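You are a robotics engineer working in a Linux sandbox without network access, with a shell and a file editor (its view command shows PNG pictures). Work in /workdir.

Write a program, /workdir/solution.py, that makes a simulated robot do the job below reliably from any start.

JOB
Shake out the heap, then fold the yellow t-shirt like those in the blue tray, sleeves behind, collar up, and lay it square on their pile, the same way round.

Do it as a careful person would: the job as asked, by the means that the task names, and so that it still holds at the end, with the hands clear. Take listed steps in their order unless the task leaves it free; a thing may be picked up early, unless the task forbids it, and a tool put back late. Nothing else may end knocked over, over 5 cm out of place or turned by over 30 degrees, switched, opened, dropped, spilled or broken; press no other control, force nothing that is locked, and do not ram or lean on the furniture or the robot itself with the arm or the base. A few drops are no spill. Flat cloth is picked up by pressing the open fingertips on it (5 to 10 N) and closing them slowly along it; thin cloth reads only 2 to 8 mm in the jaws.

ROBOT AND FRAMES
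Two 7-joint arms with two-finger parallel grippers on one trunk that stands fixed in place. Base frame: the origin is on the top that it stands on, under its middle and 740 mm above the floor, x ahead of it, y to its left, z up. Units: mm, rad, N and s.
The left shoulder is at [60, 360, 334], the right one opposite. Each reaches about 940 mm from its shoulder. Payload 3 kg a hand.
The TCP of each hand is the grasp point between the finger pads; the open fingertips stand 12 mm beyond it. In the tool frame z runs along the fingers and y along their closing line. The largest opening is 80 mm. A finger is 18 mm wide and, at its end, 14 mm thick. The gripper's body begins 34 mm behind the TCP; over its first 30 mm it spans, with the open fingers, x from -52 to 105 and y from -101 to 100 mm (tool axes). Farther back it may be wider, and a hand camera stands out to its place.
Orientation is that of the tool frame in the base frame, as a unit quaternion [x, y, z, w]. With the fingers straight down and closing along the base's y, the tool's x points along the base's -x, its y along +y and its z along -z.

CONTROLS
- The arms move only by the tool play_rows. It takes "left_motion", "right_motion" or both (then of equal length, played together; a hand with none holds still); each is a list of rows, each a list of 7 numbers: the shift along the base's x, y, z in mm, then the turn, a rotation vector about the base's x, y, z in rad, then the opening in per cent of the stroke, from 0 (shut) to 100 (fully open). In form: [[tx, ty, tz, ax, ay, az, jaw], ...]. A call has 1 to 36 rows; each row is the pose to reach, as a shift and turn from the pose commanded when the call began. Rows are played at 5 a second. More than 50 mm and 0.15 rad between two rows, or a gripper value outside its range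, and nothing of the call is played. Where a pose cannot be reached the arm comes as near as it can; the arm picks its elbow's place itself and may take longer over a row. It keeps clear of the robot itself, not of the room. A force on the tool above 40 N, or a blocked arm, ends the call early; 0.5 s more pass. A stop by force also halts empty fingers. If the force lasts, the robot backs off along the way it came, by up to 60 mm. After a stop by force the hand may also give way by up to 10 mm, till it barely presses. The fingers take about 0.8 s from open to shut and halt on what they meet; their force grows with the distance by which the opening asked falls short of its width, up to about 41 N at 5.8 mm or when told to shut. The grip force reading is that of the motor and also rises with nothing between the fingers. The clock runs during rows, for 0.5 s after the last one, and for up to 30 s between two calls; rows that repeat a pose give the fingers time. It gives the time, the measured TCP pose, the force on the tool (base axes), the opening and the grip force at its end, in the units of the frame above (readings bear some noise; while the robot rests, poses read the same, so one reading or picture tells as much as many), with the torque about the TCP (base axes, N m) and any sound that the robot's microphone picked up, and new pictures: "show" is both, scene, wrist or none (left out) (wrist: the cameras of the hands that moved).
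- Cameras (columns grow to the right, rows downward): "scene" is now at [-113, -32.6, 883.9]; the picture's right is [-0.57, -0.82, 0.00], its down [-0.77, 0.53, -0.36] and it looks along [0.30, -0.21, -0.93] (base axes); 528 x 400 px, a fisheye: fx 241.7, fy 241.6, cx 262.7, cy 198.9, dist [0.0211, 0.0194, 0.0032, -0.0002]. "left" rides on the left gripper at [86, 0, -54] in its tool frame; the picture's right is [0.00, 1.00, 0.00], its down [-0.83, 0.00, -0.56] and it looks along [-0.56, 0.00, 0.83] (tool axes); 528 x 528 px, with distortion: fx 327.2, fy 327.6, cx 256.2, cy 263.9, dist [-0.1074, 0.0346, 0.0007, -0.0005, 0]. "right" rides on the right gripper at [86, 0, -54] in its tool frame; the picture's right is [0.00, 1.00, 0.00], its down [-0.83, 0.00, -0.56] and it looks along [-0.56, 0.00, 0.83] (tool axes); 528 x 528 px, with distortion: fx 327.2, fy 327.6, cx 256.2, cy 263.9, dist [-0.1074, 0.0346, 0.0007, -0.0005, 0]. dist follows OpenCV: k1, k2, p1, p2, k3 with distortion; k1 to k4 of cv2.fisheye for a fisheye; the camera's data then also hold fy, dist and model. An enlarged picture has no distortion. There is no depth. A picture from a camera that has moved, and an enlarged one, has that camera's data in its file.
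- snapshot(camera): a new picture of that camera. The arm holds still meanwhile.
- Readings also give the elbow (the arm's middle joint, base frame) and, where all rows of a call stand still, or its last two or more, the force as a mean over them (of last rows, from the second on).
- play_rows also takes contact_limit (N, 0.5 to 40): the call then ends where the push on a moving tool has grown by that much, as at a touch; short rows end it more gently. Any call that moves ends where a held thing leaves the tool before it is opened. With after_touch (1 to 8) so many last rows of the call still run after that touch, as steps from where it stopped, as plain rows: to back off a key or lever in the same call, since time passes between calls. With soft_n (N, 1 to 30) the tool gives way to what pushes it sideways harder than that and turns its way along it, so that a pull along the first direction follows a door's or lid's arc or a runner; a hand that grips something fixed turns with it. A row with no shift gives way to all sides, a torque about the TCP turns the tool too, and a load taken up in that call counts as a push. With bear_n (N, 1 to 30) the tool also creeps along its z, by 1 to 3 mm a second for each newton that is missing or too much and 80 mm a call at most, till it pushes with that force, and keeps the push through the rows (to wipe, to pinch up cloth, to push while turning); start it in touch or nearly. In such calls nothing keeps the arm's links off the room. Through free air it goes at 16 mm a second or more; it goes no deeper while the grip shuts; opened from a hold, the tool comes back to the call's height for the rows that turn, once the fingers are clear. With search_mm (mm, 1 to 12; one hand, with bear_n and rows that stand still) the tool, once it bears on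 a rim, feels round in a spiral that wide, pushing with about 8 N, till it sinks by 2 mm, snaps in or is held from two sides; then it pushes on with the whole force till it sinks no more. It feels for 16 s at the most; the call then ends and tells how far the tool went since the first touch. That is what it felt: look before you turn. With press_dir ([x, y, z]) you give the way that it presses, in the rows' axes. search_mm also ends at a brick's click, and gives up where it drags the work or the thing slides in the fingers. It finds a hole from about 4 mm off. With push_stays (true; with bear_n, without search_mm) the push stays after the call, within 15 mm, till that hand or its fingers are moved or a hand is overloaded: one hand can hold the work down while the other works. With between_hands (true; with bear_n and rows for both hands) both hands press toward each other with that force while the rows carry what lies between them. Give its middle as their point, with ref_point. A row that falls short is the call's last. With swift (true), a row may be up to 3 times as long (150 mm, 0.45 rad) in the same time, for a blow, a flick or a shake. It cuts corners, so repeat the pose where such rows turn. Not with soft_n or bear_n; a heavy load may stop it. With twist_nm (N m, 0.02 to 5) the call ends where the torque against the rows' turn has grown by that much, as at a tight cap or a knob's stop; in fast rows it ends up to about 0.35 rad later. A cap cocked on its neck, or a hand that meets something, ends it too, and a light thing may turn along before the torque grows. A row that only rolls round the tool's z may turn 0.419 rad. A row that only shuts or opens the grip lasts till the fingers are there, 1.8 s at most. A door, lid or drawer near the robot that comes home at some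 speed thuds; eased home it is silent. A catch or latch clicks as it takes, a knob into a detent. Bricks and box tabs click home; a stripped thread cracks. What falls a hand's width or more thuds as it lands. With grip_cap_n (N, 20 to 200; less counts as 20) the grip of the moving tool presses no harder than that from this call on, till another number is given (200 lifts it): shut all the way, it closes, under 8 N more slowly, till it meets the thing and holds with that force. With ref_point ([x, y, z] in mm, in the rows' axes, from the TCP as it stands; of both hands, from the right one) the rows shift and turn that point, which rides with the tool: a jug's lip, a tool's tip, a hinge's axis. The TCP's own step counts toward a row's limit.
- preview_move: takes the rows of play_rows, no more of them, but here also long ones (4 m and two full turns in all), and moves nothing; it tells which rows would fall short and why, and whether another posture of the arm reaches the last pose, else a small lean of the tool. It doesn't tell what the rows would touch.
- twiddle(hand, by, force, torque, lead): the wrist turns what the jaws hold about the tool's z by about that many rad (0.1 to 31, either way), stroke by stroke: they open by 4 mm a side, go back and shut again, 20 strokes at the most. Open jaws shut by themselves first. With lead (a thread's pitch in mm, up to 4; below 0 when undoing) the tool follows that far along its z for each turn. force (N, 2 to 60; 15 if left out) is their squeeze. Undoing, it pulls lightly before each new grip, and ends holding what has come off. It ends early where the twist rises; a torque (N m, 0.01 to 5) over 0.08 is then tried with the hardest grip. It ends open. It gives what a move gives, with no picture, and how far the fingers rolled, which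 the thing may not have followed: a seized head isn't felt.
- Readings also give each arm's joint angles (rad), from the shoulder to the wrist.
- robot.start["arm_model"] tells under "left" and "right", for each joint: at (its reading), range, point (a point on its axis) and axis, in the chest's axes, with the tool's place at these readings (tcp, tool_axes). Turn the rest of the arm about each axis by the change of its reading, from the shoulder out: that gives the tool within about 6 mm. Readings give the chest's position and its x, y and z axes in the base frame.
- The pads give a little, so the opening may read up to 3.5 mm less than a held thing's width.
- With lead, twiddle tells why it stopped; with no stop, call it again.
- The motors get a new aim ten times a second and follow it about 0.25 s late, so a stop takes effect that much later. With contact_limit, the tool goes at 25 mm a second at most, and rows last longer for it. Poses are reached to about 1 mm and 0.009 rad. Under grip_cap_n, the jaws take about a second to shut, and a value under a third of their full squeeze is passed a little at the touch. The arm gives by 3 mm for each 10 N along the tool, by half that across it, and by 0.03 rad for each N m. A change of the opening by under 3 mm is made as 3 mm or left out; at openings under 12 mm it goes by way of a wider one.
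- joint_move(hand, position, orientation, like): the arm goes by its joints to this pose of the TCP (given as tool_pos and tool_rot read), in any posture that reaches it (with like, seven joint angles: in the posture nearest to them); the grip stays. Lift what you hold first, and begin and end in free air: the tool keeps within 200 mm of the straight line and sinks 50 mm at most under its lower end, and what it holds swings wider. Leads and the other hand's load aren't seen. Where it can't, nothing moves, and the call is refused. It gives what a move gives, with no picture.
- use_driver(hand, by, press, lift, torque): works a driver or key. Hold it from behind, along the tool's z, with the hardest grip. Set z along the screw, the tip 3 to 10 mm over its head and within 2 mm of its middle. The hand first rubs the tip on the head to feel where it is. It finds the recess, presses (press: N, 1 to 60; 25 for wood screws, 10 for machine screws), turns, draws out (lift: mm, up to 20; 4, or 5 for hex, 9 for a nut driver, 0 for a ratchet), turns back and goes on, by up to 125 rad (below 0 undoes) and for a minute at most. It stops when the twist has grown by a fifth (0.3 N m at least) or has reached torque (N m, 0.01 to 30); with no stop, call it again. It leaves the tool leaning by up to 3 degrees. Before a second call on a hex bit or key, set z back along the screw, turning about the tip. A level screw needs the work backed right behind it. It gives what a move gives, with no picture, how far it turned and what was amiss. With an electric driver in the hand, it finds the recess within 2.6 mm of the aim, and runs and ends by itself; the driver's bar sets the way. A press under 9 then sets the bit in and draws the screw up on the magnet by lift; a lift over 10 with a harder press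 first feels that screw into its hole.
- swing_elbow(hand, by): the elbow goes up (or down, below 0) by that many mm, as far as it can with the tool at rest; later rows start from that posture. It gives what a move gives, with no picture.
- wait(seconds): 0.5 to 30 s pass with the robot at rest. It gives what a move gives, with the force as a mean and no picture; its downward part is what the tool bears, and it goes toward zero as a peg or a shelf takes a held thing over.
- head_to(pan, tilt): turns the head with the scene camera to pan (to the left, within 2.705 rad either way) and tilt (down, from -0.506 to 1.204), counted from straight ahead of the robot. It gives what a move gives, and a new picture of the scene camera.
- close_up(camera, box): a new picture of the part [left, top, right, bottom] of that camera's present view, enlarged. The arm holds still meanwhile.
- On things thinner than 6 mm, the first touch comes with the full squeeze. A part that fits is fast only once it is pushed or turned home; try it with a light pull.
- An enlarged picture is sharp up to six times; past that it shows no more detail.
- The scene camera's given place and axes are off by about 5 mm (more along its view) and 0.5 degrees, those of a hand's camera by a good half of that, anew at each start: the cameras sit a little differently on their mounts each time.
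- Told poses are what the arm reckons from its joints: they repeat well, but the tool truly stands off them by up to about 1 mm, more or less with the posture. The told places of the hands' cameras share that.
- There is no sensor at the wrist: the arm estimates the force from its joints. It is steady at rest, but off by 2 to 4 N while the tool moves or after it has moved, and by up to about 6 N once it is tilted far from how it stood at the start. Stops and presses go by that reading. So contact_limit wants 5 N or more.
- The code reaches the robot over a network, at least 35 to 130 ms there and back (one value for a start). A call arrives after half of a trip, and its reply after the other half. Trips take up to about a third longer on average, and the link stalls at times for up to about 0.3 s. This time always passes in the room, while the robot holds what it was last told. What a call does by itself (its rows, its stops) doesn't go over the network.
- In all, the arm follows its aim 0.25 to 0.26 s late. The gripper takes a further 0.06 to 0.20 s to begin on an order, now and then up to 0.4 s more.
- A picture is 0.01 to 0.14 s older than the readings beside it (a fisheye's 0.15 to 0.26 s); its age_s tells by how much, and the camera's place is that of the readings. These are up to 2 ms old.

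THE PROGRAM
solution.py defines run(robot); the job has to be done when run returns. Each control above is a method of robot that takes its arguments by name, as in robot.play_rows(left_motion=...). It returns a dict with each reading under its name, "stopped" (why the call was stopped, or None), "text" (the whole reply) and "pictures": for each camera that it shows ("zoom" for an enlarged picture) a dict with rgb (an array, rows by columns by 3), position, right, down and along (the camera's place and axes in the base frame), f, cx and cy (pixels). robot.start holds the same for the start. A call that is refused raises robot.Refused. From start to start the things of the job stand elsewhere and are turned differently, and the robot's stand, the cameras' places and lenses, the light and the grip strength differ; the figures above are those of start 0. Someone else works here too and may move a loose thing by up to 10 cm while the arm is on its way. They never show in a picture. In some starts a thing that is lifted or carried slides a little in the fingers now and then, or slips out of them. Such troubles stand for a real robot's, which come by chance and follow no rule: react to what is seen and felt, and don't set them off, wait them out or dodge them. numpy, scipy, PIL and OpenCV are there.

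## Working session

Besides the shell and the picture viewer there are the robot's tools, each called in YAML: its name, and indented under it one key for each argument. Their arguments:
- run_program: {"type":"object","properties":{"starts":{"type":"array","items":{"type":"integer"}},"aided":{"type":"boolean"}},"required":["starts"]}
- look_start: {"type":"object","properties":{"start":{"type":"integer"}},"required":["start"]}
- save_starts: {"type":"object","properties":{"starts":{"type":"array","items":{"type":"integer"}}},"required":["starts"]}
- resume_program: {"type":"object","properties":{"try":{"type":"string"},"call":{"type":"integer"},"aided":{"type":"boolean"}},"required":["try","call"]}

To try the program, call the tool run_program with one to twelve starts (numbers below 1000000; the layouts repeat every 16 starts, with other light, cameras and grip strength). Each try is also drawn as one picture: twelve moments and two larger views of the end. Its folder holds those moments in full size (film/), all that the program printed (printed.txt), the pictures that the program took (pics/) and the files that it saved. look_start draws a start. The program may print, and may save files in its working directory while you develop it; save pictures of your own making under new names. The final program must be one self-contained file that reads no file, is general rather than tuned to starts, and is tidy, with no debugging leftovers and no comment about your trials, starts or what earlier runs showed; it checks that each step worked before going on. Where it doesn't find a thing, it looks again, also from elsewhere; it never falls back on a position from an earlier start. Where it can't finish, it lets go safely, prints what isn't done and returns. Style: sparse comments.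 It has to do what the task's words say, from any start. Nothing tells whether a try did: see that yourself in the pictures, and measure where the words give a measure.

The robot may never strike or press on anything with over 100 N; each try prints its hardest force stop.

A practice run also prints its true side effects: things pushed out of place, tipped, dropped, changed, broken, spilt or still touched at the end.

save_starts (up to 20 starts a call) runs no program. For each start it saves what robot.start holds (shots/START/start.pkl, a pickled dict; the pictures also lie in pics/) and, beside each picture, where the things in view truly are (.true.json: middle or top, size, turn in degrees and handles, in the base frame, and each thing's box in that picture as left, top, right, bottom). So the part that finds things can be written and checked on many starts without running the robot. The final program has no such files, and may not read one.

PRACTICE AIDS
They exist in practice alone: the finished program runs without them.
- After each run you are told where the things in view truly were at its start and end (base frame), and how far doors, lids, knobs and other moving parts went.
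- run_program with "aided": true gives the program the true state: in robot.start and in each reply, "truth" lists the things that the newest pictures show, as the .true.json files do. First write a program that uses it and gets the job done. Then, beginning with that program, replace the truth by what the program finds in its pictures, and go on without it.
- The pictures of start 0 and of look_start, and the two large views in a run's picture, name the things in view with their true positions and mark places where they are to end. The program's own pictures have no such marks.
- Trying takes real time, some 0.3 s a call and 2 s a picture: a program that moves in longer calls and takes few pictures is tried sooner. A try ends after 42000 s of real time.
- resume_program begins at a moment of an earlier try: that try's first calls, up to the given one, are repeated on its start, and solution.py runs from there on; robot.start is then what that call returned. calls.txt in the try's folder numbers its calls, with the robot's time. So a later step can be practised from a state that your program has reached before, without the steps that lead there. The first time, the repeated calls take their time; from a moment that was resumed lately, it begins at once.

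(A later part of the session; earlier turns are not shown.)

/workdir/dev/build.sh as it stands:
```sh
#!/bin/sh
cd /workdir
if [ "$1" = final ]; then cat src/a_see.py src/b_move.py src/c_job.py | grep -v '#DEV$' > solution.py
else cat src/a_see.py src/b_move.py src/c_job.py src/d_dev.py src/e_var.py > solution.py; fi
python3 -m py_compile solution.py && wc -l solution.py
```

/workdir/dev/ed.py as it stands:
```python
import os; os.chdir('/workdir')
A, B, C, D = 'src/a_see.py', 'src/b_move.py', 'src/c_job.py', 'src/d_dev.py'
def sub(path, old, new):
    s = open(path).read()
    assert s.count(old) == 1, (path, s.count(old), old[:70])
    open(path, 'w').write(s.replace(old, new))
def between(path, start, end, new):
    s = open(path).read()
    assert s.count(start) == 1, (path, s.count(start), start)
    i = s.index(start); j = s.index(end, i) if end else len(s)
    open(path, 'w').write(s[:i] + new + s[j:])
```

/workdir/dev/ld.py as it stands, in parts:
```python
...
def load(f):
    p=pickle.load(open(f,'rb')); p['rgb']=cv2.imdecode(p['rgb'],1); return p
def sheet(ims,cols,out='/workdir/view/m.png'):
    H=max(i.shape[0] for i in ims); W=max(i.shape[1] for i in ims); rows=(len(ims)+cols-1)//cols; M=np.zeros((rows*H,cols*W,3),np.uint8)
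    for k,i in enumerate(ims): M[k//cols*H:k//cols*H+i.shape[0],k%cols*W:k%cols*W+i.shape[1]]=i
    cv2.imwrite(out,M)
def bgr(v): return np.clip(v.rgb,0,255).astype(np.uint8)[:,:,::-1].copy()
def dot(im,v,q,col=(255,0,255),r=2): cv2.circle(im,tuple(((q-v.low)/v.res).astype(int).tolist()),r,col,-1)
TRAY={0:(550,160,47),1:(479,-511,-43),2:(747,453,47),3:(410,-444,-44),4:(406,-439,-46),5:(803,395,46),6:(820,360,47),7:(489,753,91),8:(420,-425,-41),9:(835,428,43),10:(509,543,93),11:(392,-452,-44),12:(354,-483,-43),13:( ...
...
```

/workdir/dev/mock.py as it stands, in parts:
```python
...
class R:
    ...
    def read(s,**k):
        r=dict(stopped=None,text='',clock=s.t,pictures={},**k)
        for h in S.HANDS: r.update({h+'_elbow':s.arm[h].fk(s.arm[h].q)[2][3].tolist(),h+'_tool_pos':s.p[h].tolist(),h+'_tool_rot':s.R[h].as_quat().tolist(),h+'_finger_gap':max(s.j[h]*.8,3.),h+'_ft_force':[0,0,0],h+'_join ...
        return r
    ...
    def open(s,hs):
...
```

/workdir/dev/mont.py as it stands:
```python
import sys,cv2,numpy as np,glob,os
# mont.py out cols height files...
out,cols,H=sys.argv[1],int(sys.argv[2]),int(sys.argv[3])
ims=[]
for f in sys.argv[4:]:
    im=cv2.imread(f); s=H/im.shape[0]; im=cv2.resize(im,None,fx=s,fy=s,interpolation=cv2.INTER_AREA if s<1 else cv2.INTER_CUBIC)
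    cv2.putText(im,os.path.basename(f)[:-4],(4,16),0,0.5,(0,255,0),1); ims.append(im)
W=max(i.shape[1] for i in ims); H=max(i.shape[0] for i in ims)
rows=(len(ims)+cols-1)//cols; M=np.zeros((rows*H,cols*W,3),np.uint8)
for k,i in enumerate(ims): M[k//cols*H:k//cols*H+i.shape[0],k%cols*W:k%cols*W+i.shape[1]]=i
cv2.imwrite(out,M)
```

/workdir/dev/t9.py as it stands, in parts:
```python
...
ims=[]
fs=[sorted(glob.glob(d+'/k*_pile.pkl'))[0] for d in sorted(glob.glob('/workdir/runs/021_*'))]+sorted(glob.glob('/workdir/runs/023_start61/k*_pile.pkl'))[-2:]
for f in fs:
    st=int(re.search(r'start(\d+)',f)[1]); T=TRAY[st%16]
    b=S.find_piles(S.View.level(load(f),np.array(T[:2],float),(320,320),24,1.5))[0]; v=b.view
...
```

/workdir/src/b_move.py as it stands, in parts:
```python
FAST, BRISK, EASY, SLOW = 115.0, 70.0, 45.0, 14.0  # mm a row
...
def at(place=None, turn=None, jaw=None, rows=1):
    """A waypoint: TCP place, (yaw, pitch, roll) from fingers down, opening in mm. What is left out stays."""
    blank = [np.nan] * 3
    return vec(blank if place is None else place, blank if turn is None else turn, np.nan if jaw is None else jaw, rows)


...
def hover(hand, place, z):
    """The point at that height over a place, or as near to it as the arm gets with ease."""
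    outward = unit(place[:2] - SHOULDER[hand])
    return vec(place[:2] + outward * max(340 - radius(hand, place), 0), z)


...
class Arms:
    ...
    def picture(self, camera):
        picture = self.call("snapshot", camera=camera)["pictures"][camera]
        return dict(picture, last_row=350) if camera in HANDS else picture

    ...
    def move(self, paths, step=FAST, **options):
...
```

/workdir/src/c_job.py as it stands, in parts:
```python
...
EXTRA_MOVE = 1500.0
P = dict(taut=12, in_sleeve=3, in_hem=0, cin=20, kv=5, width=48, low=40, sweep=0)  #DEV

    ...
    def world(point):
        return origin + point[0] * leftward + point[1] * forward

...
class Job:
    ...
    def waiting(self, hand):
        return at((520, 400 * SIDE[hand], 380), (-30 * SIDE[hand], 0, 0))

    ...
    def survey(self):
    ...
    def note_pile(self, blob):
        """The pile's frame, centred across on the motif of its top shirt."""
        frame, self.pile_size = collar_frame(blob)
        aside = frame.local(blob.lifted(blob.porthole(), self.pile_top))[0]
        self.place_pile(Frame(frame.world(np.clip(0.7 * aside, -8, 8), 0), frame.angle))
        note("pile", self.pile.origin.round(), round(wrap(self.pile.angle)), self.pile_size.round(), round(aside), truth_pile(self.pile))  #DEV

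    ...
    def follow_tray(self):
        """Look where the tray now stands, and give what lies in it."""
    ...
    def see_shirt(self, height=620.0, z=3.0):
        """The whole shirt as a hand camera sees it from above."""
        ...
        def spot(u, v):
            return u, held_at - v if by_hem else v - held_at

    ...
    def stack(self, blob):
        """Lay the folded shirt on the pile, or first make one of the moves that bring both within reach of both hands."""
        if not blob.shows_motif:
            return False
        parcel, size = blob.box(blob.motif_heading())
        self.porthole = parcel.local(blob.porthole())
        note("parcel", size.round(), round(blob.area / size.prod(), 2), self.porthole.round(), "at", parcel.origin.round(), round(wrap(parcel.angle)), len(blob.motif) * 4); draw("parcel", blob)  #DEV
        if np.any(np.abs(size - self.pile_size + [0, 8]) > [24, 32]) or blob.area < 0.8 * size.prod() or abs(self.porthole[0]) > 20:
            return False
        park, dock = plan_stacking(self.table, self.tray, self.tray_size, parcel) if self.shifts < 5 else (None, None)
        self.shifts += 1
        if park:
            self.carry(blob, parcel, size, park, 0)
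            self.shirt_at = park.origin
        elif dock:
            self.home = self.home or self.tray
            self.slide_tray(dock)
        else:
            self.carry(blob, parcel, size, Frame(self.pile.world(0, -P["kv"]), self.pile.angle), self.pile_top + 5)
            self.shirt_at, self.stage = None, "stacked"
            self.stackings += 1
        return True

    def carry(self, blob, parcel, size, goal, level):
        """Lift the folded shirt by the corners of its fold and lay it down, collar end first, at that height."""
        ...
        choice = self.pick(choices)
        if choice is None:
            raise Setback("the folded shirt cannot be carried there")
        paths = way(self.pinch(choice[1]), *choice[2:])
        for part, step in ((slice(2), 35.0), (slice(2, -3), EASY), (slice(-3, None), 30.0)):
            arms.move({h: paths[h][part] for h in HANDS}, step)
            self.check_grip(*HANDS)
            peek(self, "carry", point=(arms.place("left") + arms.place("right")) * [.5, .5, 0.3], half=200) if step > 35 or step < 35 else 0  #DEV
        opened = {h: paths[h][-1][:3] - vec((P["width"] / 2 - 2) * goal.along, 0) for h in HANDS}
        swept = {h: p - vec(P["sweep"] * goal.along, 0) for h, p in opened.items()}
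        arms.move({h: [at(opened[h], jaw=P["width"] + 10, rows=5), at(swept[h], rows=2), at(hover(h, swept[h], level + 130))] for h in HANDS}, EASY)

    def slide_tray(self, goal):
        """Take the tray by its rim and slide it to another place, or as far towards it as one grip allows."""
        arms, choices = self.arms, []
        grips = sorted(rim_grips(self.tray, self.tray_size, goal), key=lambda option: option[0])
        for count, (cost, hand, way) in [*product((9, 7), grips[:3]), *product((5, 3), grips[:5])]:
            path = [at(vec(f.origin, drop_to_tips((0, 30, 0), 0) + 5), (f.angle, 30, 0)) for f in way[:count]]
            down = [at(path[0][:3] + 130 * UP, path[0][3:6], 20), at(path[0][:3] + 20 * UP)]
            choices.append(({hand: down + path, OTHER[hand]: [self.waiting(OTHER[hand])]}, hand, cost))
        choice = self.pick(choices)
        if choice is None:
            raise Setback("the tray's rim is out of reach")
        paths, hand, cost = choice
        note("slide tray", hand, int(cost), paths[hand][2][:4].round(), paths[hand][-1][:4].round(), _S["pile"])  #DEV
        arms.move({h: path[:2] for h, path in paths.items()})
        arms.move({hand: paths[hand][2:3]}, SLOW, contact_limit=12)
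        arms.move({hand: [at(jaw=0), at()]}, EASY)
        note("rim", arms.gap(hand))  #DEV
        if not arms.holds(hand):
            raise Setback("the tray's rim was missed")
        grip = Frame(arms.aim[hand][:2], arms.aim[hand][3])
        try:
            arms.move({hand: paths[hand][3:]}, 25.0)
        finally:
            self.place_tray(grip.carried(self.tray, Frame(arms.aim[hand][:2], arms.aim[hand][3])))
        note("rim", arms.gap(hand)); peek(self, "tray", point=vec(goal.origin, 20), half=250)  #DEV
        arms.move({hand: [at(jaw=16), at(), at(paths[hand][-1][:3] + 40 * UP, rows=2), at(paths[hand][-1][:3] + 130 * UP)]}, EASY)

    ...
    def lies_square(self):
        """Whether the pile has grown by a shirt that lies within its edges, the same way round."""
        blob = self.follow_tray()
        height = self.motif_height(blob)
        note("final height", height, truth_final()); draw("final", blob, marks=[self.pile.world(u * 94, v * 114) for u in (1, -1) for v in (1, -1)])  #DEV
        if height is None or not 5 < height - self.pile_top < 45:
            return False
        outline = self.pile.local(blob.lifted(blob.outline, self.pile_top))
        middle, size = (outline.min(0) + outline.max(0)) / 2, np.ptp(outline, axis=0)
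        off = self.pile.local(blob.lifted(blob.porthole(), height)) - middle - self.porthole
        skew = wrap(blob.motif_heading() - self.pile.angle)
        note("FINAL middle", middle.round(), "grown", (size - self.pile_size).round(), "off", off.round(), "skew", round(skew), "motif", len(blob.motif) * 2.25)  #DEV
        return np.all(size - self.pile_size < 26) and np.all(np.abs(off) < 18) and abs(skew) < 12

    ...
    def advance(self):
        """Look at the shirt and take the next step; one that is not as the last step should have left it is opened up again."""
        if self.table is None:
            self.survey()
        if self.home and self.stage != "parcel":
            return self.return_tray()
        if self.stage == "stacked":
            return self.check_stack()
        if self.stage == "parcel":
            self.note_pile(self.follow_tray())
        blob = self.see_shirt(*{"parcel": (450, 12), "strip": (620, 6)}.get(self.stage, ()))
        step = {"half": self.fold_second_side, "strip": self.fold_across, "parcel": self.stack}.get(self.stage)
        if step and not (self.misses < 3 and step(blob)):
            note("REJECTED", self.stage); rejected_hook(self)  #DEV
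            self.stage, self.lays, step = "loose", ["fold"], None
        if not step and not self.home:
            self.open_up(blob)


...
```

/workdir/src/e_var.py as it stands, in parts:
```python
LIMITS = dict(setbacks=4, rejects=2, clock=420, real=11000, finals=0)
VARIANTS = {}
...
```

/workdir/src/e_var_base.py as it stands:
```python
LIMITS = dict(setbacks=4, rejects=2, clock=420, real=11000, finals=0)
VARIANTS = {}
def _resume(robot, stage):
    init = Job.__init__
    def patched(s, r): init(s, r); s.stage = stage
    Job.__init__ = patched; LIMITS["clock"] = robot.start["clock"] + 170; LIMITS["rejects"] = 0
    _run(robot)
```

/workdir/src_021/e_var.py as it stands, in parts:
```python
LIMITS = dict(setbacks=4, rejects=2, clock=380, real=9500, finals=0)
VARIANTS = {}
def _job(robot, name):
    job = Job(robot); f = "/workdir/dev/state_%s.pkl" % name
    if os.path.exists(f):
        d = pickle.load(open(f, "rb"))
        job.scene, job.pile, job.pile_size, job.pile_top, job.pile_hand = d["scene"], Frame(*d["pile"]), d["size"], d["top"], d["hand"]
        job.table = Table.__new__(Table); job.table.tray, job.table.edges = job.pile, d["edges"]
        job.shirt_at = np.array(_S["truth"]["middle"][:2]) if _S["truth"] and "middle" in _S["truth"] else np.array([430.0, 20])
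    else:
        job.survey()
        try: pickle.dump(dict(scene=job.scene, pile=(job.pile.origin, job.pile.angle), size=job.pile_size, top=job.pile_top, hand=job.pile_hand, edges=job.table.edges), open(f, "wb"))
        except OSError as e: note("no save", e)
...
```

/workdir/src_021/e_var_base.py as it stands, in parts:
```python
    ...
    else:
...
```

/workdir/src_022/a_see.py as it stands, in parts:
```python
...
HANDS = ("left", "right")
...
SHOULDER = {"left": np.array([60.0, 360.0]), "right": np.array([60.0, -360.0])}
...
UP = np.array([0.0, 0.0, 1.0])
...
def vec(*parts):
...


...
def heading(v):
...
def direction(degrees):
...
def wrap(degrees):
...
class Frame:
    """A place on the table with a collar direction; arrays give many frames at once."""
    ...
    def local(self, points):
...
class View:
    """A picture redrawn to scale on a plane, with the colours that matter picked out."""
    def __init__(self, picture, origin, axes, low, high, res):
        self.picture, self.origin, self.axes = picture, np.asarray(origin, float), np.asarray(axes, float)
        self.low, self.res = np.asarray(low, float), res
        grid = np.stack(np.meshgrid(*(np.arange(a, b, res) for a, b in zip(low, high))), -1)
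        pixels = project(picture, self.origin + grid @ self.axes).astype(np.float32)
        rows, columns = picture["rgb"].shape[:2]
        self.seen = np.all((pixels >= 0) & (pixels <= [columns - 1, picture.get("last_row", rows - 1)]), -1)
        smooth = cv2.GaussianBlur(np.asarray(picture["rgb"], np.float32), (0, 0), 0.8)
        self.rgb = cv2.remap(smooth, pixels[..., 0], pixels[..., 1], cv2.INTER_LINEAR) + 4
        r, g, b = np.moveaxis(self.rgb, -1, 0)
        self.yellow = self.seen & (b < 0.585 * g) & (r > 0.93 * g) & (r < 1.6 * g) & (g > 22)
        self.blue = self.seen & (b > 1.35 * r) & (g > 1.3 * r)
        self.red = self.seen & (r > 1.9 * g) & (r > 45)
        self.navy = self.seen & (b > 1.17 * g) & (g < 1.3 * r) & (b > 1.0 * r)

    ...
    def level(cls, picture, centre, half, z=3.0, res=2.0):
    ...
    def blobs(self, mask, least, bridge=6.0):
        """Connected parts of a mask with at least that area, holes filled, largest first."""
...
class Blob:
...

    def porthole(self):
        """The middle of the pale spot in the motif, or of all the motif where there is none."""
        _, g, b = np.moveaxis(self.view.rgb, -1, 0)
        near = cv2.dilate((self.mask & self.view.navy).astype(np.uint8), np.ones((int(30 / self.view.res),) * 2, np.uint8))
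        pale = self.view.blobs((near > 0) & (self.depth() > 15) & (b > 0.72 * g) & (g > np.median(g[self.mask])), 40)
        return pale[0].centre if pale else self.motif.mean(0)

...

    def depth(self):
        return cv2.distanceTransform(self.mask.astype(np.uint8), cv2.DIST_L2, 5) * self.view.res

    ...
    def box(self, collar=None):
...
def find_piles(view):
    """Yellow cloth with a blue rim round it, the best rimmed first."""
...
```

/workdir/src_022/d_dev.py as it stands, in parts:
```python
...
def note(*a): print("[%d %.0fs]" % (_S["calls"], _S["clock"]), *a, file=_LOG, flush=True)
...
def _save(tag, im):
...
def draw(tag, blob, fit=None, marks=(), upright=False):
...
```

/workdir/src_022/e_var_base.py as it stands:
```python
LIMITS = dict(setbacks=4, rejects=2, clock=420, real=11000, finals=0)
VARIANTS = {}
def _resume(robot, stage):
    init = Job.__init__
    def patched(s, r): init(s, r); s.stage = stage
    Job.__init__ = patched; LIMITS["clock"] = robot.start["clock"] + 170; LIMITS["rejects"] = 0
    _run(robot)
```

View /workdir/runs/023_start61/film.png

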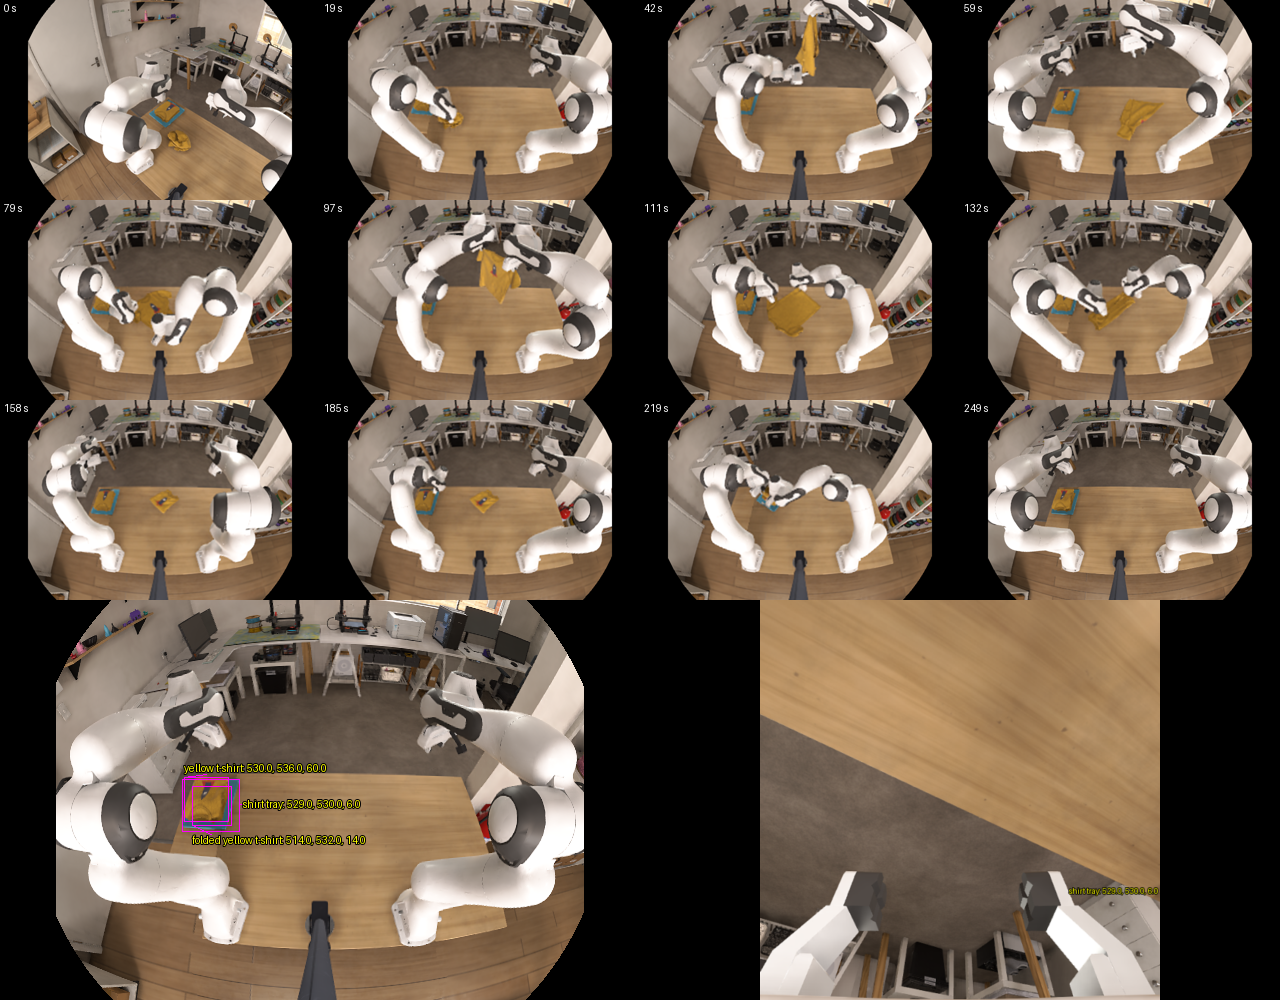

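```bash
cd /workdir; grep " draw \| peek " runs/023_start61/log.txt | cut -c1-250; python3 - <<'E'
import re,glob,numpy as np
for d in sorted(glob.glob('/workdir/runs/021_*')):
    L=open(d+'/log.txt').read().split('\n')
    for i,l in enumerate(L):
        if re.search(r'draw \d+ (parcel|strip)',l):
            c=np.array(eval(re.search(r' corn=(\S+)',l)[1]))[:,:2]; prev=[x for x in L[i-2:i] if ' parcel [' in x or ' strip [' in x]
            print(d[-2:],l.split()[4],np.linalg.norm(c-np.roll(c,1,0),axis=1).round(),re.search('top_=\d+',l)[0],prev[0].split(']',1)[1][:28] if prev else '')
E
python3 dev/mont.py view/m.png 3 520 runs/023_start61/d05_carry.png runs/023_start61/d07_final.png runs/023_start61/d08_final.png
```

```text
[14 180s] draw 1 parcel cent=[536,-34,15] corn=[[669,-66,1],[544,96,7],[409,-30,4],[564,-173,5]] own_=[[626,-57,9],[562,-109,9],[515,-35,11],[516,-74,28]] neck=[603,-115,15] top_=40
[20 193s] peek 2 tray cent=[536,-34,15] corn=[[669,-66,1],[544,96,7],[409,-30,4],[564,-173,5]] own_=[[626,-57,9],[562,-109,9],[515,-35,11],[516,-74,28]] neck=[603,-115,15] top_=40 [(601, 248, 6, -122), (601, 243, 35, -121), (609, 245, 14, -124)]
[27 203s] draw 3 parcel cent=[536,-34,15] corn=[[669,-66,1],[544,96,7],[409,-30,4],[564,-173,5]] own_=[[626,-57,9],[562,-109,9],[515,-35,11],[516,-74,28]] neck=[603,-115,15] top_=40
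[34 216s] peek 4 carry cent=[717,172,181] corn=[[796,227,79],[736,258,186],[660,99,265],[705,76,86]] own_=[[750,213,94],[698,153,102],[695,180,154],[712,132,150]] neck=[740,150,70] top_=280 [(604, 240, 35, -120), (612, 243, 14, -123), (602, 248, 6, -
[36 219s] peek 5 carry cent=[599,243,61] corn=[[738,267,52],[585,357,74],[490,201,76],[650,107,48]] own_=[[688,249,56],[642,184,57],[630,234,50],[612,189,70]] neck=[694,182,48] top_=94 [(604, 240, 35, -120), (602, 248, 6, -122), (612, 243, 14, -123)]
[46 236s] peek 6 tray cent=[530,536,60] corn=[[620,445,65],[618,626,74],[414,626,47],[420,443,52]] own_=[[455,485,54],[461,565,56],[497,528,50],[489,575,70]] neck=[416,539,48] top_=82 [(529, 530, 6, 89), (523, 536, 35, 91), (514, 532, 14, 88)]
[54 246s] draw 7 final cent=[530,536,60] corn=[[620,445,65],[618,626,74],[414,626,47],[420,443,52]] own_=[[455,485,54],[461,564,56],[497,527,50],[489,575,70]] neck=[416,539,48] top_=82
[56 249s] peek 8 final cent=[530,536,60] corn=[[620,445,65],[618,626,74],[414,626,47],[420,443,52]] own_=[[455,485,54],[461,564,56],[497,527,50],[489,575,70]] neck=[416,539,48] top_=82 [(523, 536, 35, 91), (514, 532, 14, 88), (529, 530, 6, 89)]
49 strip [413. 166. 418. 166.] top_=28  strip [183. 433.] 0.93
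49 strip [410. 172. 400. 166.] top_=29  strip [186. 420.] 0.93
49 parcel [230. 153. 226. 177.] top_=39  parcel [180. 237.] 0.91 [ -
50 strip [416. 167. 404. 159.] top_=46  strip [184. 439.] 0.91
50 strip [416. 167. 404. 159.] top_=46  strip [184. 438.] 0.91
50 strip [416. 167. 404. 159.] top_=46  strip [184. 438.] 0.91
51 strip [164. 420. 176. 408.] top_=49  strip [175. 436.] 0.92
51 parcel [161. 214. 148. 204.] top_=43  parcel [178. 218.] 0.89 [  
52 strip [419. 170. 421. 181.] top_=37  strip [190. 443.] 0.94
52 strip [417. 145. 434. 185.] top_=37  strip [193. 437.] 0.94
52 parcel [168. 184. 186. 211.] top_=48  parcel [197. 232.] 0.86 [ -
53 strip [179. 416. 171. 404.] top_=31  strip [189. 441.] 0.92
53 strip [179. 416. 171. 404.] top_=31  strip [188. 442.] 0.92
53 strip [179. 416. 171. 404.] top_=31  strip [188. 442.] 0.92
55 strip [168. 396. 169. 416.] top_=31  strip [191. 436.] 0.92
55 parcel [163. 206. 186. 210.] top_=37  parcel [194. 224.] 0.89 [  
57 strip [421. 165. 418. 169.] top_=32  strip [187. 441.] 0.95
57 parcel [206. 167. 199. 184.] top_=39  parcel [196. 218.] 0.9 [  5
58 strip [170. 410. 179. 416.] top_=33  strip [185. 444.] 0.95
58 parcel [179. 207. 153. 193.] top_=39  parcel [188. 224.] 0.92 [ -
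60 strip [410. 153. 428. 156.] top_=34  strip [183. 435.] 0.94
60 strip [416. 161. 411. 160.] top_=32  strip [182. 434.] 0.94
60 parcel [181. 178. 177. 162.] top_=60  parcel [184. 185.] 0.93 [  
61 strip [162. 403. 165. 407.] top_=34  strip [176. 437.] 0.93
61 parcel [150. 205. 185. 211.] top_=40  parcel [191. 228.] 0.87 [  <stdin>:7: SyntaxWarning: invalid escape sequence '\d'
```

View /workdir/view/m.png

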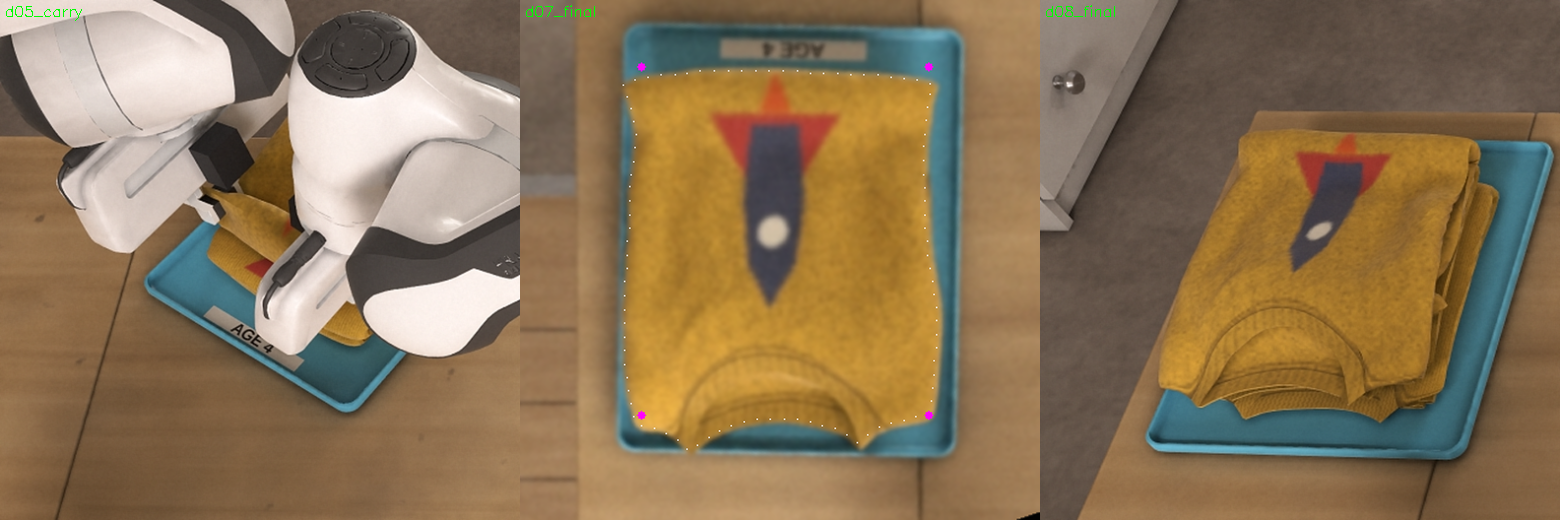

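```bash
cd /workdir
PYTHONPATH=dev python3 - <<'E'
from ed import *
sub(A,'self.navy = self.seen & (b > 1.17 * g) & (g < 1.3 * r) & (b > 1.0 * r)','self.navy = self.seen & (b > 1.17 * g) & (g < 1.3 * r) & (b > r)')
between(A,'''    def porthole(self):''','''    def depth(self):''','''    def hull(self):
        """The dark body of the motif, told from the cloth round it under any light."""
        _, g, b = np.moveaxis(self.view.rgb, -1, 0)
        parts = self.view.blobs((self.depth() > 6) & (b > 0.97 * g) & (g < 0.8 * np.median(g[self.mask])) & ~self.view.red, 300)
        return parts[0] if parts else None

    def porthole(self):
        """The middle of the pale spot in the motif, or of all the motif where there is none."""
        _, g, b = np.moveaxis(self.view.rgb, -1, 0)
        hull, size = self.hull(), int(16 / self.view.res)
        near = hull is not None and cv2.dilate(hull.mask.astype(np.uint8), np.ones((size, size), np.uint8)) > 0
        pale = self.view.blobs(near & (self.depth() > 15) & (b > 0.72 * g) & (g > np.median(g[self.mask])), 40)
        return pale[0].centre if pale else self.motif.mean(0)

    def motif_heading(self):
        """Which way the motif points: along its length, to the end with the pale spot."""
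        hull = self.hull()
        points = hull.points if hull else self.motif
        axis = np.linalg.eigh(np.cov(points.T))[1][:, 1]
        return heading(axis * np.sign(axis @ (self.porthole() - self.motif.mean(0)) + 1e-9))

''')
sub(C,'kv=5,','kv=14,')
E
dev/build.sh; cat > dev/t10.py <<'E'
from ld import *
ims=[]
fs=[f for d in sorted(glob.glob('/workdir/runs/021_*')) for f in sorted(glob.glob(d+'/k*_pile.pkl'))[:1]+sorted(glob.glob(d+'/k*_pile.pkl'))[3:][-1:]]+sorted(glob.glob('/workdir/runs/023_start61/k*_pile.pkl'))[-2:]
for f in fs:
    st=int(re.search(r'start(\d+)',f)[1]); T=TRAY[st%16]
    b=S.find_piles(S.View.level(load(f),np.array(T[:2],float),(320,320),24,1.5))[0]; v=S.View.level(b.view.picture,b.centre,(160,160),24,1.5); im=bgr(v)
    h=b.hull(); p=b.porthole(); a=b.motif_heading()
    if h:
        for q in h.outline: dot(im,v,q,(0,255,0),0)
    for k in range(0,70,4): dot(im,v,p+k*S.direction(a),(255,255,255),1)
    cv2.putText(im,'%d %d'%(st,S.wrap(a-T[2]-90)),(3,12),0,.45,(0,255,0),1); ims.append(im)
sheet(ims,8)
E
cd dev; python3 t10.py
```

```text
1674 solution.py/workdir/solution.py:199: RuntimeWarning: Mean of empty slice.
  return pale[0].centre if pale else self.motif.mean(0)
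numpy/_core/_methods.py:136: RuntimeWarning: invalid value encountered in divide
  ret = um.true_divide(
numpy/lib/_function_base_impl.py:571: RuntimeWarning: Mean of empty slice.
  avg = a.mean(axis, **keepdims_kw)
/workdir/solution.py:205: RuntimeWarning: Degrees of freedom <= 0 for slice
  axis = np.linalg.eigh(np.cov(points.T))[1][:, 1]
numpy/lib/_function_base_impl.py:2914: RuntimeWarning: divide by zero encountered in divide
  c *= np.true_divide(1, fact)
numpy/lib/_function_base_impl.py:2914: RuntimeWarning: invalid value encountered in multiply
  c *= np.true_divide(1, fact)
/workdir/solution.py:206: RuntimeWarning: Mean of empty slice.
  return heading(axis * np.sign(axis @ (self.porthole() - self.motif.mean(0)) + 1e-9))
/workdir/dev/ld.py:10: RuntimeWarning: invalid value encountered in cast
  def dot(im,v,q,col=(255,0,255),r=2): cv2.circle(im,tuple(((q-v.low)/v.res).astype(int).tolist()),r,col,-1)
Traceback (most recent call last):
  File "/workdir/dev/t10.py", line 10, in <module>
    for k in range(0,70,4): dot(im,v,p+k*S.direction(a),(255,255,255),1)
                            ~~~^^^^^^^^^^^^^^^^^^^^^^^^^^^^^^^^^^^^^^^^^
  File "/workdir/dev/ld.py", line 10, in dot
    def dot(im,v,q,col=(255,0,255),r=2): cv2.circle(im,tuple(((q-v.low)/v.res).astype(int).tolist()),r,col,-1)
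                                         ~~~~~~~~~~^^^^^^^^^^^^^^^^^^^^^^^^^^^^^^^^^^^^^^^^^^^^^^^^^^^^^^^^^^^
cv2.error: OpenCV(4.12.0) :-1: error: (-5:Bad argument) in function 'circle'
> Overload resolution failed:
>  - Can't parse 'center'. Sequence item with index 0 has a wrong type
>  - Can't parse 'center'. Sequence item with index 0 has a wrong type
```

View /workdir/view/m.png

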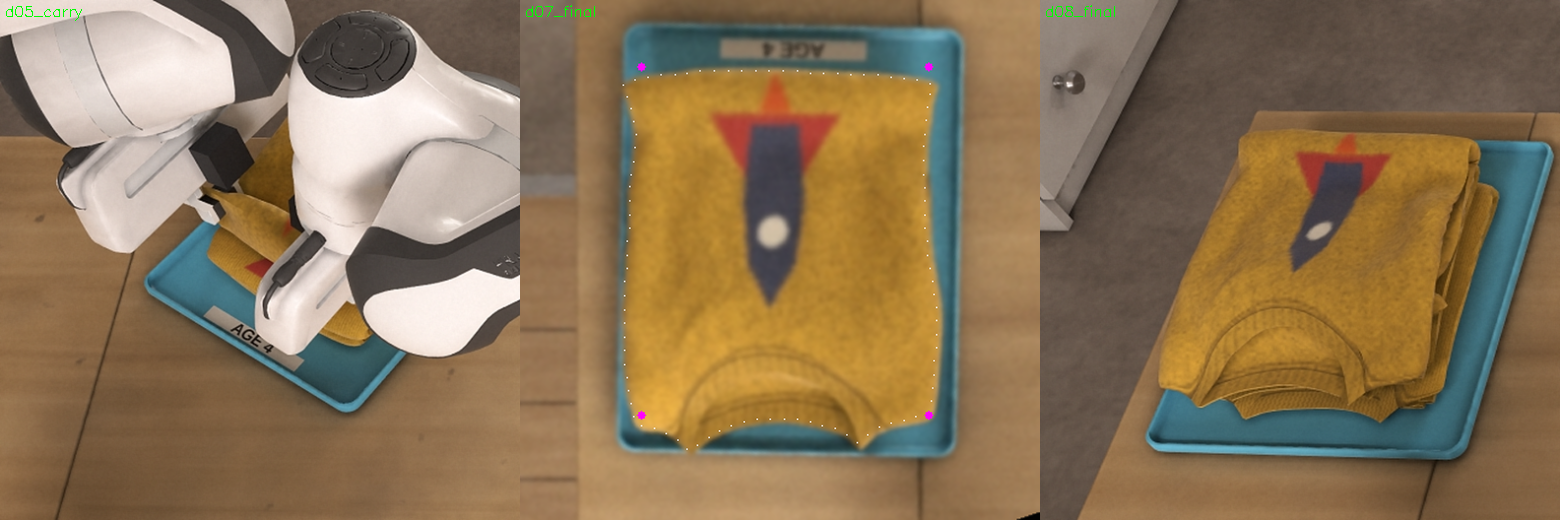

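```bash
cd /workdir; PYTHONPATH=dev python3 - <<'E'
from ed import *
sub(C,'''        if self.stage == "parcel":
            self.note_pile(self.follow_tray())
''','''        if self.stage == "parcel" and (pile := self.follow_tray()).shows_motif:
            self.note_pile(pile)
''')
sub('dev/t10.py','    h=b.hull();','    if not b.shows_motif: continue\n    h=b.hull();')
E
cp src/e_var_base.py src/e_var.py; cat >> src/e_var.py <<'E'
def _views(job, tag):
    blob = job.see_shirt(450, 12); parcel, size = blob.box(blob.motif_heading())
    note(tag, "parcel", size.round(), parcel.local(blob.porthole()).round(), parcel.origin.round(), round(wrap(parcel.angle))); draw(tag, blob)
    hand = "right"; side = parcel.across * np.sign(parcel.across @ (SHOULDER[hand] - parcel.origin)); yaw = heading(-side)
    job.arms.move({"left": [job.waiting("left")]})
    place = vec(parcel.world(0, -40) + 200 * side, 110)
    job.arms.move({hand: [at(place + 150 * UP, (yaw, -40, 0), 80), at(place), at()]})
    _save(tag + "_side", job.arms.picture(hand)["rgb"][120:420, 40:488, ::-1])
    job.arms.move({hand: [at(place + 200 * UP)]})
    return blob, parcel, size
def dev_main(robot):
    job = Job(robot); job.survey(); arms = job.arms
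    b, p, s = _views(job, "start")
    for k, v in enumerate((dict(sweep=0), None, dict(sweep=30, low=34), dict(sweep=0, width=36, low=34))):
        if v is None:
            for u in (-50, 0, 50):
                spot = vec(p.world(u, 22 - s[1] / 2), 60); turn = (wrap(p.angle), 0, 0)
                arms.move({"right": [at(spot + 40 * UP, turn, 24), at(spot - 25 * UP)], "left": [job.waiting("left")]}, BRISK)
                with suppress(ForceStop): arms.move({"right": [at(rows=8)]}, EASY, bear_n=8, press_dir=[0, 0, -1])
                arms.move({"right": [at(spot + 40 * UP)]}, BRISK)
        else:
            P.update(v); goal = Frame((520, -30), -20. - 5 * k); note("goal", goal.origin, goal.angle)
            job.carry(b, p, s, goal, 0); job.shirt_at = goal.origin
        b, p, s = _views(job, "v%d" % k)
E
dev/build.sh; cd dev; python3 t10.py
```

```text
1668 solution.py
```

View /workdir/view/m.png

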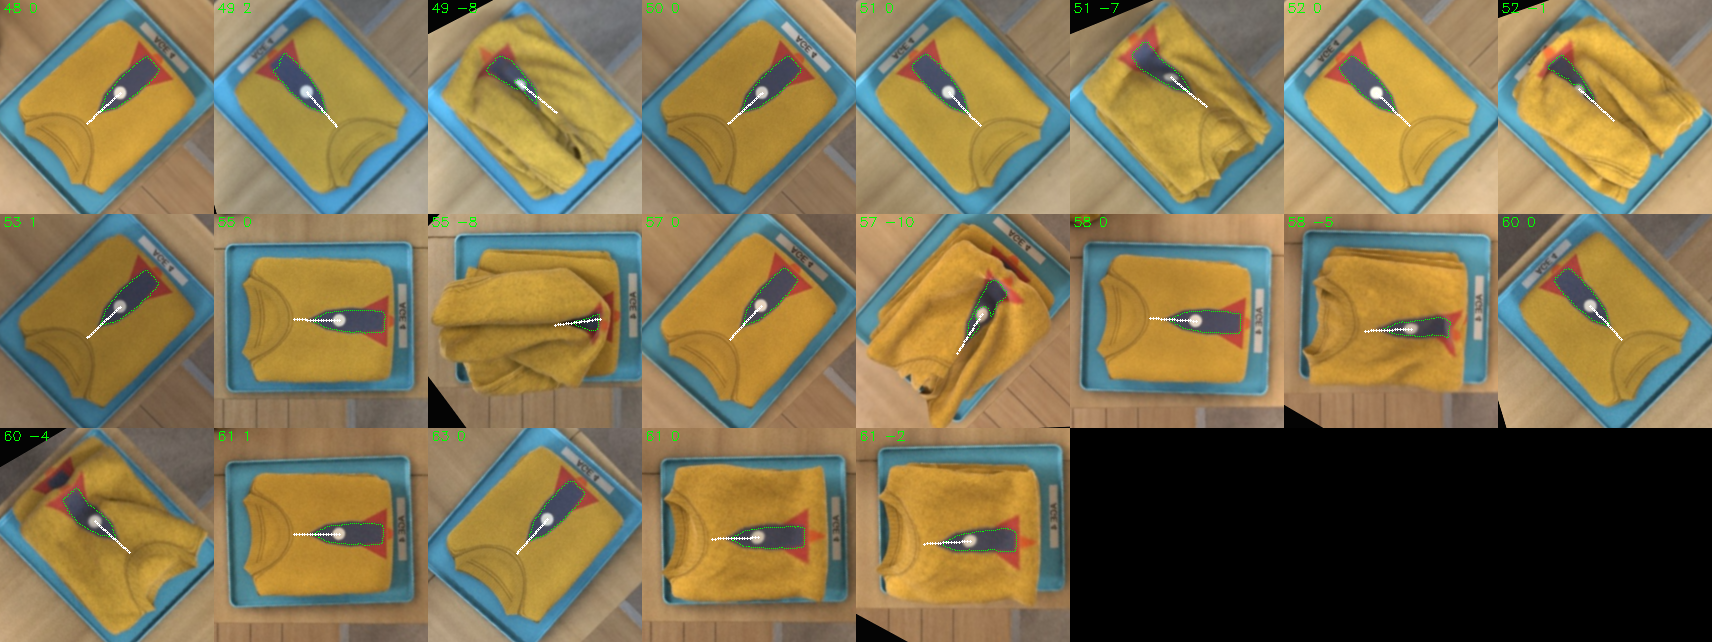

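resume_program:
  try: "021_start61"
  call: 100
  aided: true

```text
start 61: the program ran to its end; ended at 249 s after 52 calls; force stops 0; side effects: none; picture: runs/024_start61/film.png
truly, at the start (base frame, mm): yellow t-shirt middle [348.0, 249.0, 31.0], its own corners (two of the hem, then the upper outer ends) [[314.0, 275.0, 2.0], [373.0, 268.0, 1.0], [433.0, 285.0, 1.0], [302.0, 210.0, 1.0]], the middle of its top edge [405.0, 236.0, 22.0], 20% lying open; folded yellow t-shirt middle [525.0, 535.0, 35.0], turned 89.0 degrees; folded yellow t-shirt middle [515.0, 533.0, 14.0], turned 87.0 degrees; shirt tray middle [528.0, 531.0, 6.0], turned 88.0 degrees
truly, at the end (base frame, mm): yellow t-shirt middle [514.0, -34.0, 13.0], its own corners (two of the hem, then the upper outer ends) [[610.0, -9.0, 8.0], [572.0, -84.0, 8.0], [541.0, -34.0, 5.0], [544.0, -82.0, 23.0]], the middle of its top edge [617.0, -79.0, 2.0], 29% lying open
EXC
```

```bash
cd /workdir; grep "parcel \| draw \|goal\|gaps\|Error\|Setback\|TEXT" runs/024_start61/log.txt | cut -c1-220 | sed 's/own_=[^ ]* //'; python3 dev/mont.py view/m.png 4 330 $(ls runs/024_start61/d*.png | grep -v carry)
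```

```text
[12 180s] start parcel [191. 229.] [  7. -18.] [550. -38.] -46
[12 180s] draw 1 start cent=[536,-34,15] corn=[[669,-66,1],[544,96,7],[409,-30,4],[564,-173,5]] neck=[603,-115,15] top_=40
[16 186s] goal [520. -30.] -20.0
[20 194s] gaps [8.7, 7.8]
[30 213s] v0 parcel [195. 230.] [  5. -18.] [527. -36.] -19
[30 213s] draw 5 v0 cent=[515,-34,14] corn=[[646,22,4],[464,83,24],[400,-87,29],[591,-161,8]] neck=[617,-79,2] top_=37
[46 238s] v1 parcel [195. 238.] [  4. -14.] [523. -35.] -19
[46 238s] draw 7 v1 cent=[514,-34,13] corn=[[646,22,4],[459,82,14],[393,-87,2],[591,-161,8]] neck=[617,-79,2] top_=36
[50 244s] goal [520. -30.] -30.0
[52 249s]   TEXT play_rows stopped in row 6 (left hand): the arm was blocked (arm near the other arm); the commanded pose is now the measured one 
    job.carry(b, p, s, goal, 0); job.shirt_at = goal.origin
```

View /workdir/view/m.png

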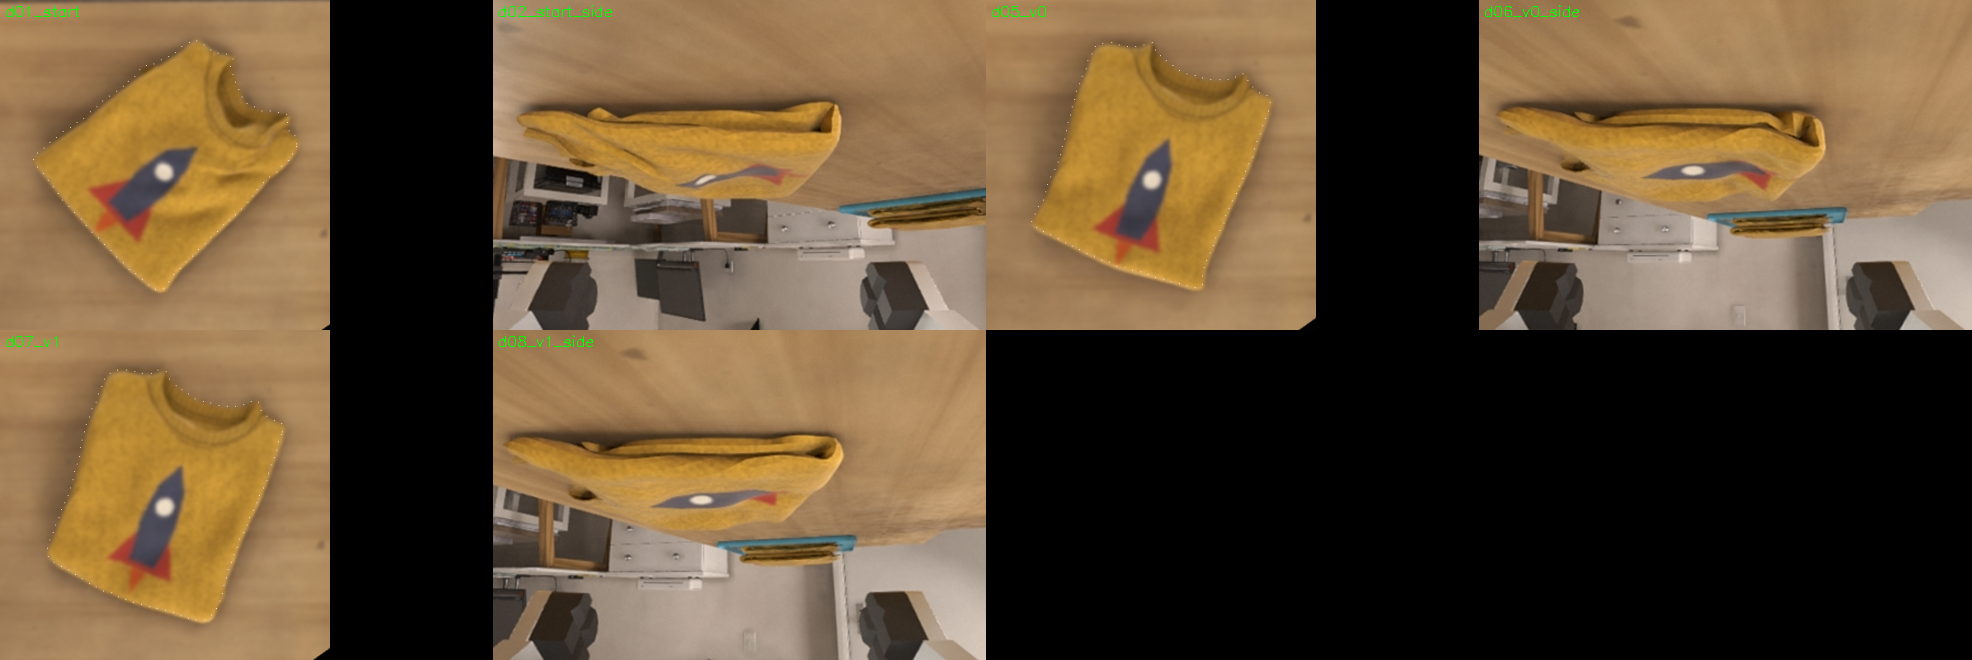

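```bash
cd /workdir
PYTHONPATH=dev python3 - <<'E'
from ed import *
between(C,'''        opened = {h: paths[h][-1][:3]''','''    def slide_tray''','''        ends = {h: paths[h][-1][:3] - vec((P["width"] / 2 - 2) * goal.along, 0) for h in HANDS}
        arms.move({h: [at(end, jaw=P["width"] + 10, rows=5), at(), at(end + 35 * UP, rows=2)] for h, end in ends.items()}, EASY)
        if level:
            arms.move({h: [at(end + vec(4 * goal.along, 35), jaw=10, rows=3), at(end + vec(4 * goal.along, -6), rows=3)] for h, end in ends.items()}, EASY)
            with suppress(ForceStop):
                arms.move({h: [at(rows=8)] for h in HANDS}, EASY, bear_n=6, press_dir=[0, 0, -1])
        arms.move({h: [at(end + 40 * UP, rows=2), at(hover(h, end, level + 140))] for h, end in ends.items()}, EASY)

''')
sub(C,'kv=14,','kv=12,')
sub(C,', sweep=0)',')')
sub(C,'''        park, dock = plan_stacking''','''        self.hull_area = blob.hull() and blob.hull().area  #DEV
        park, dock = plan_stacking''')
sub(C,'"motif", len(blob.motif) * 2.25)','"hull", blob.hull() and blob.hull().area, self.hull_area)')
E
sed -i 's/clock=420, real=11000/clock=480, real=9500/' src/e_var_base.py; cp src/e_var_base.py src/e_var.py; dev/build.sh; rm -rf src_022; cp -r src src_025; for L in 7 5 3; do timeout 250 python3 dev/mock.py $L 2>&1 | tail -12 | cut -c1-600; done
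```

```text
1649 solution.py
Trying again: the shirt was not found
Trying again: the shirt was not found
Trying again: the shirt was not found
Trying again: the shirt was not found
Trying again: the shirt was not found
quit
== 7 1 t=253 ['top 45.79556604426975', 'place [ 360. -200.] -140 cost 143', 'place [580. 100.] 29 cost 6836', 'laid shoulders', 'place [ 520. -180.] -59 cost 5000', 'laid hem', 'SETBACK the shirt was not found', 'SETBACK the shirt was not found', 'SETBACK the shirt was not found', 'SETBACK the shirt was not found', 'SETBACK the shirt was not found', 'QUIT']
   IK (46, 'right', 'elbow') ([294.0, -236.0, 431.0], 92)
Trying again: the shirt was not found
Trying again: the shirt was not found
Trying again: the shirt was not found
Trying again: the shirt was not found
Trying again: the shirt was not found
quit
== 5 1 t=312 ['top 46.11680120092457', 'place [620.   0.] -40 cost 231', 'place [540. 160.] 29 cost 17987', 'laid shoulders', 'place [600. -20.] -40 cost 11006', 'laid hem', 'peek 18 carry  None', 'peek 19 carry  None', 'SETBACK the shirt was not found', 'SETBACK the shirt was not found', 'SETBACK the shirt was not found', 'SETBACK the shirt was not found', 'SETBACK the shirt was not found', 'QUIT']
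   IK (45, 'left', 'elbow') ([141.0, 100.0, 446.0], 166)
   IK (46, 'left', 'elbow') ([141.0, 100.0, 446.0], 161)
   IK (46, 'right', 'elbow') ([253.0, -176.0, 431.0], 98)
   IK (48, 'left', 'elbow') ([275.0, 177.0, 232.0], 98)
quit
== 3 1 t=306 ['top 46.14624303044957', 'place [340.  80.] -180 cost 2585', 'place [480. 140.] 59 cost 15377', 'laid shoulders', 'place [540. 160.] 50 cost 18928', 'laid hem', 'peek 18 carry  None', 'peek 19 carry  None', 'peek 21 carry  None', 'peek 22 carry  None', 'peek 24 carry  None', 'peek 25 carry  None', 'peek 27 carry  None', 'peek 28 carry  None', 'peek 30 carry  None', 'peek 31 carry  None', 'peek 33 carry  None', 'peek 34 carry  None', 'QUIT']
   IK (37, 'left') ([340.0, 309.0, 49.0], 0, (0.05), [0.2, 0.1, -0.0, 3.0, -0.1, 0.2, -1.3])
   IK (109, 'left', 'elbow') ([520.0, 400.0, 380.0], 116)
```

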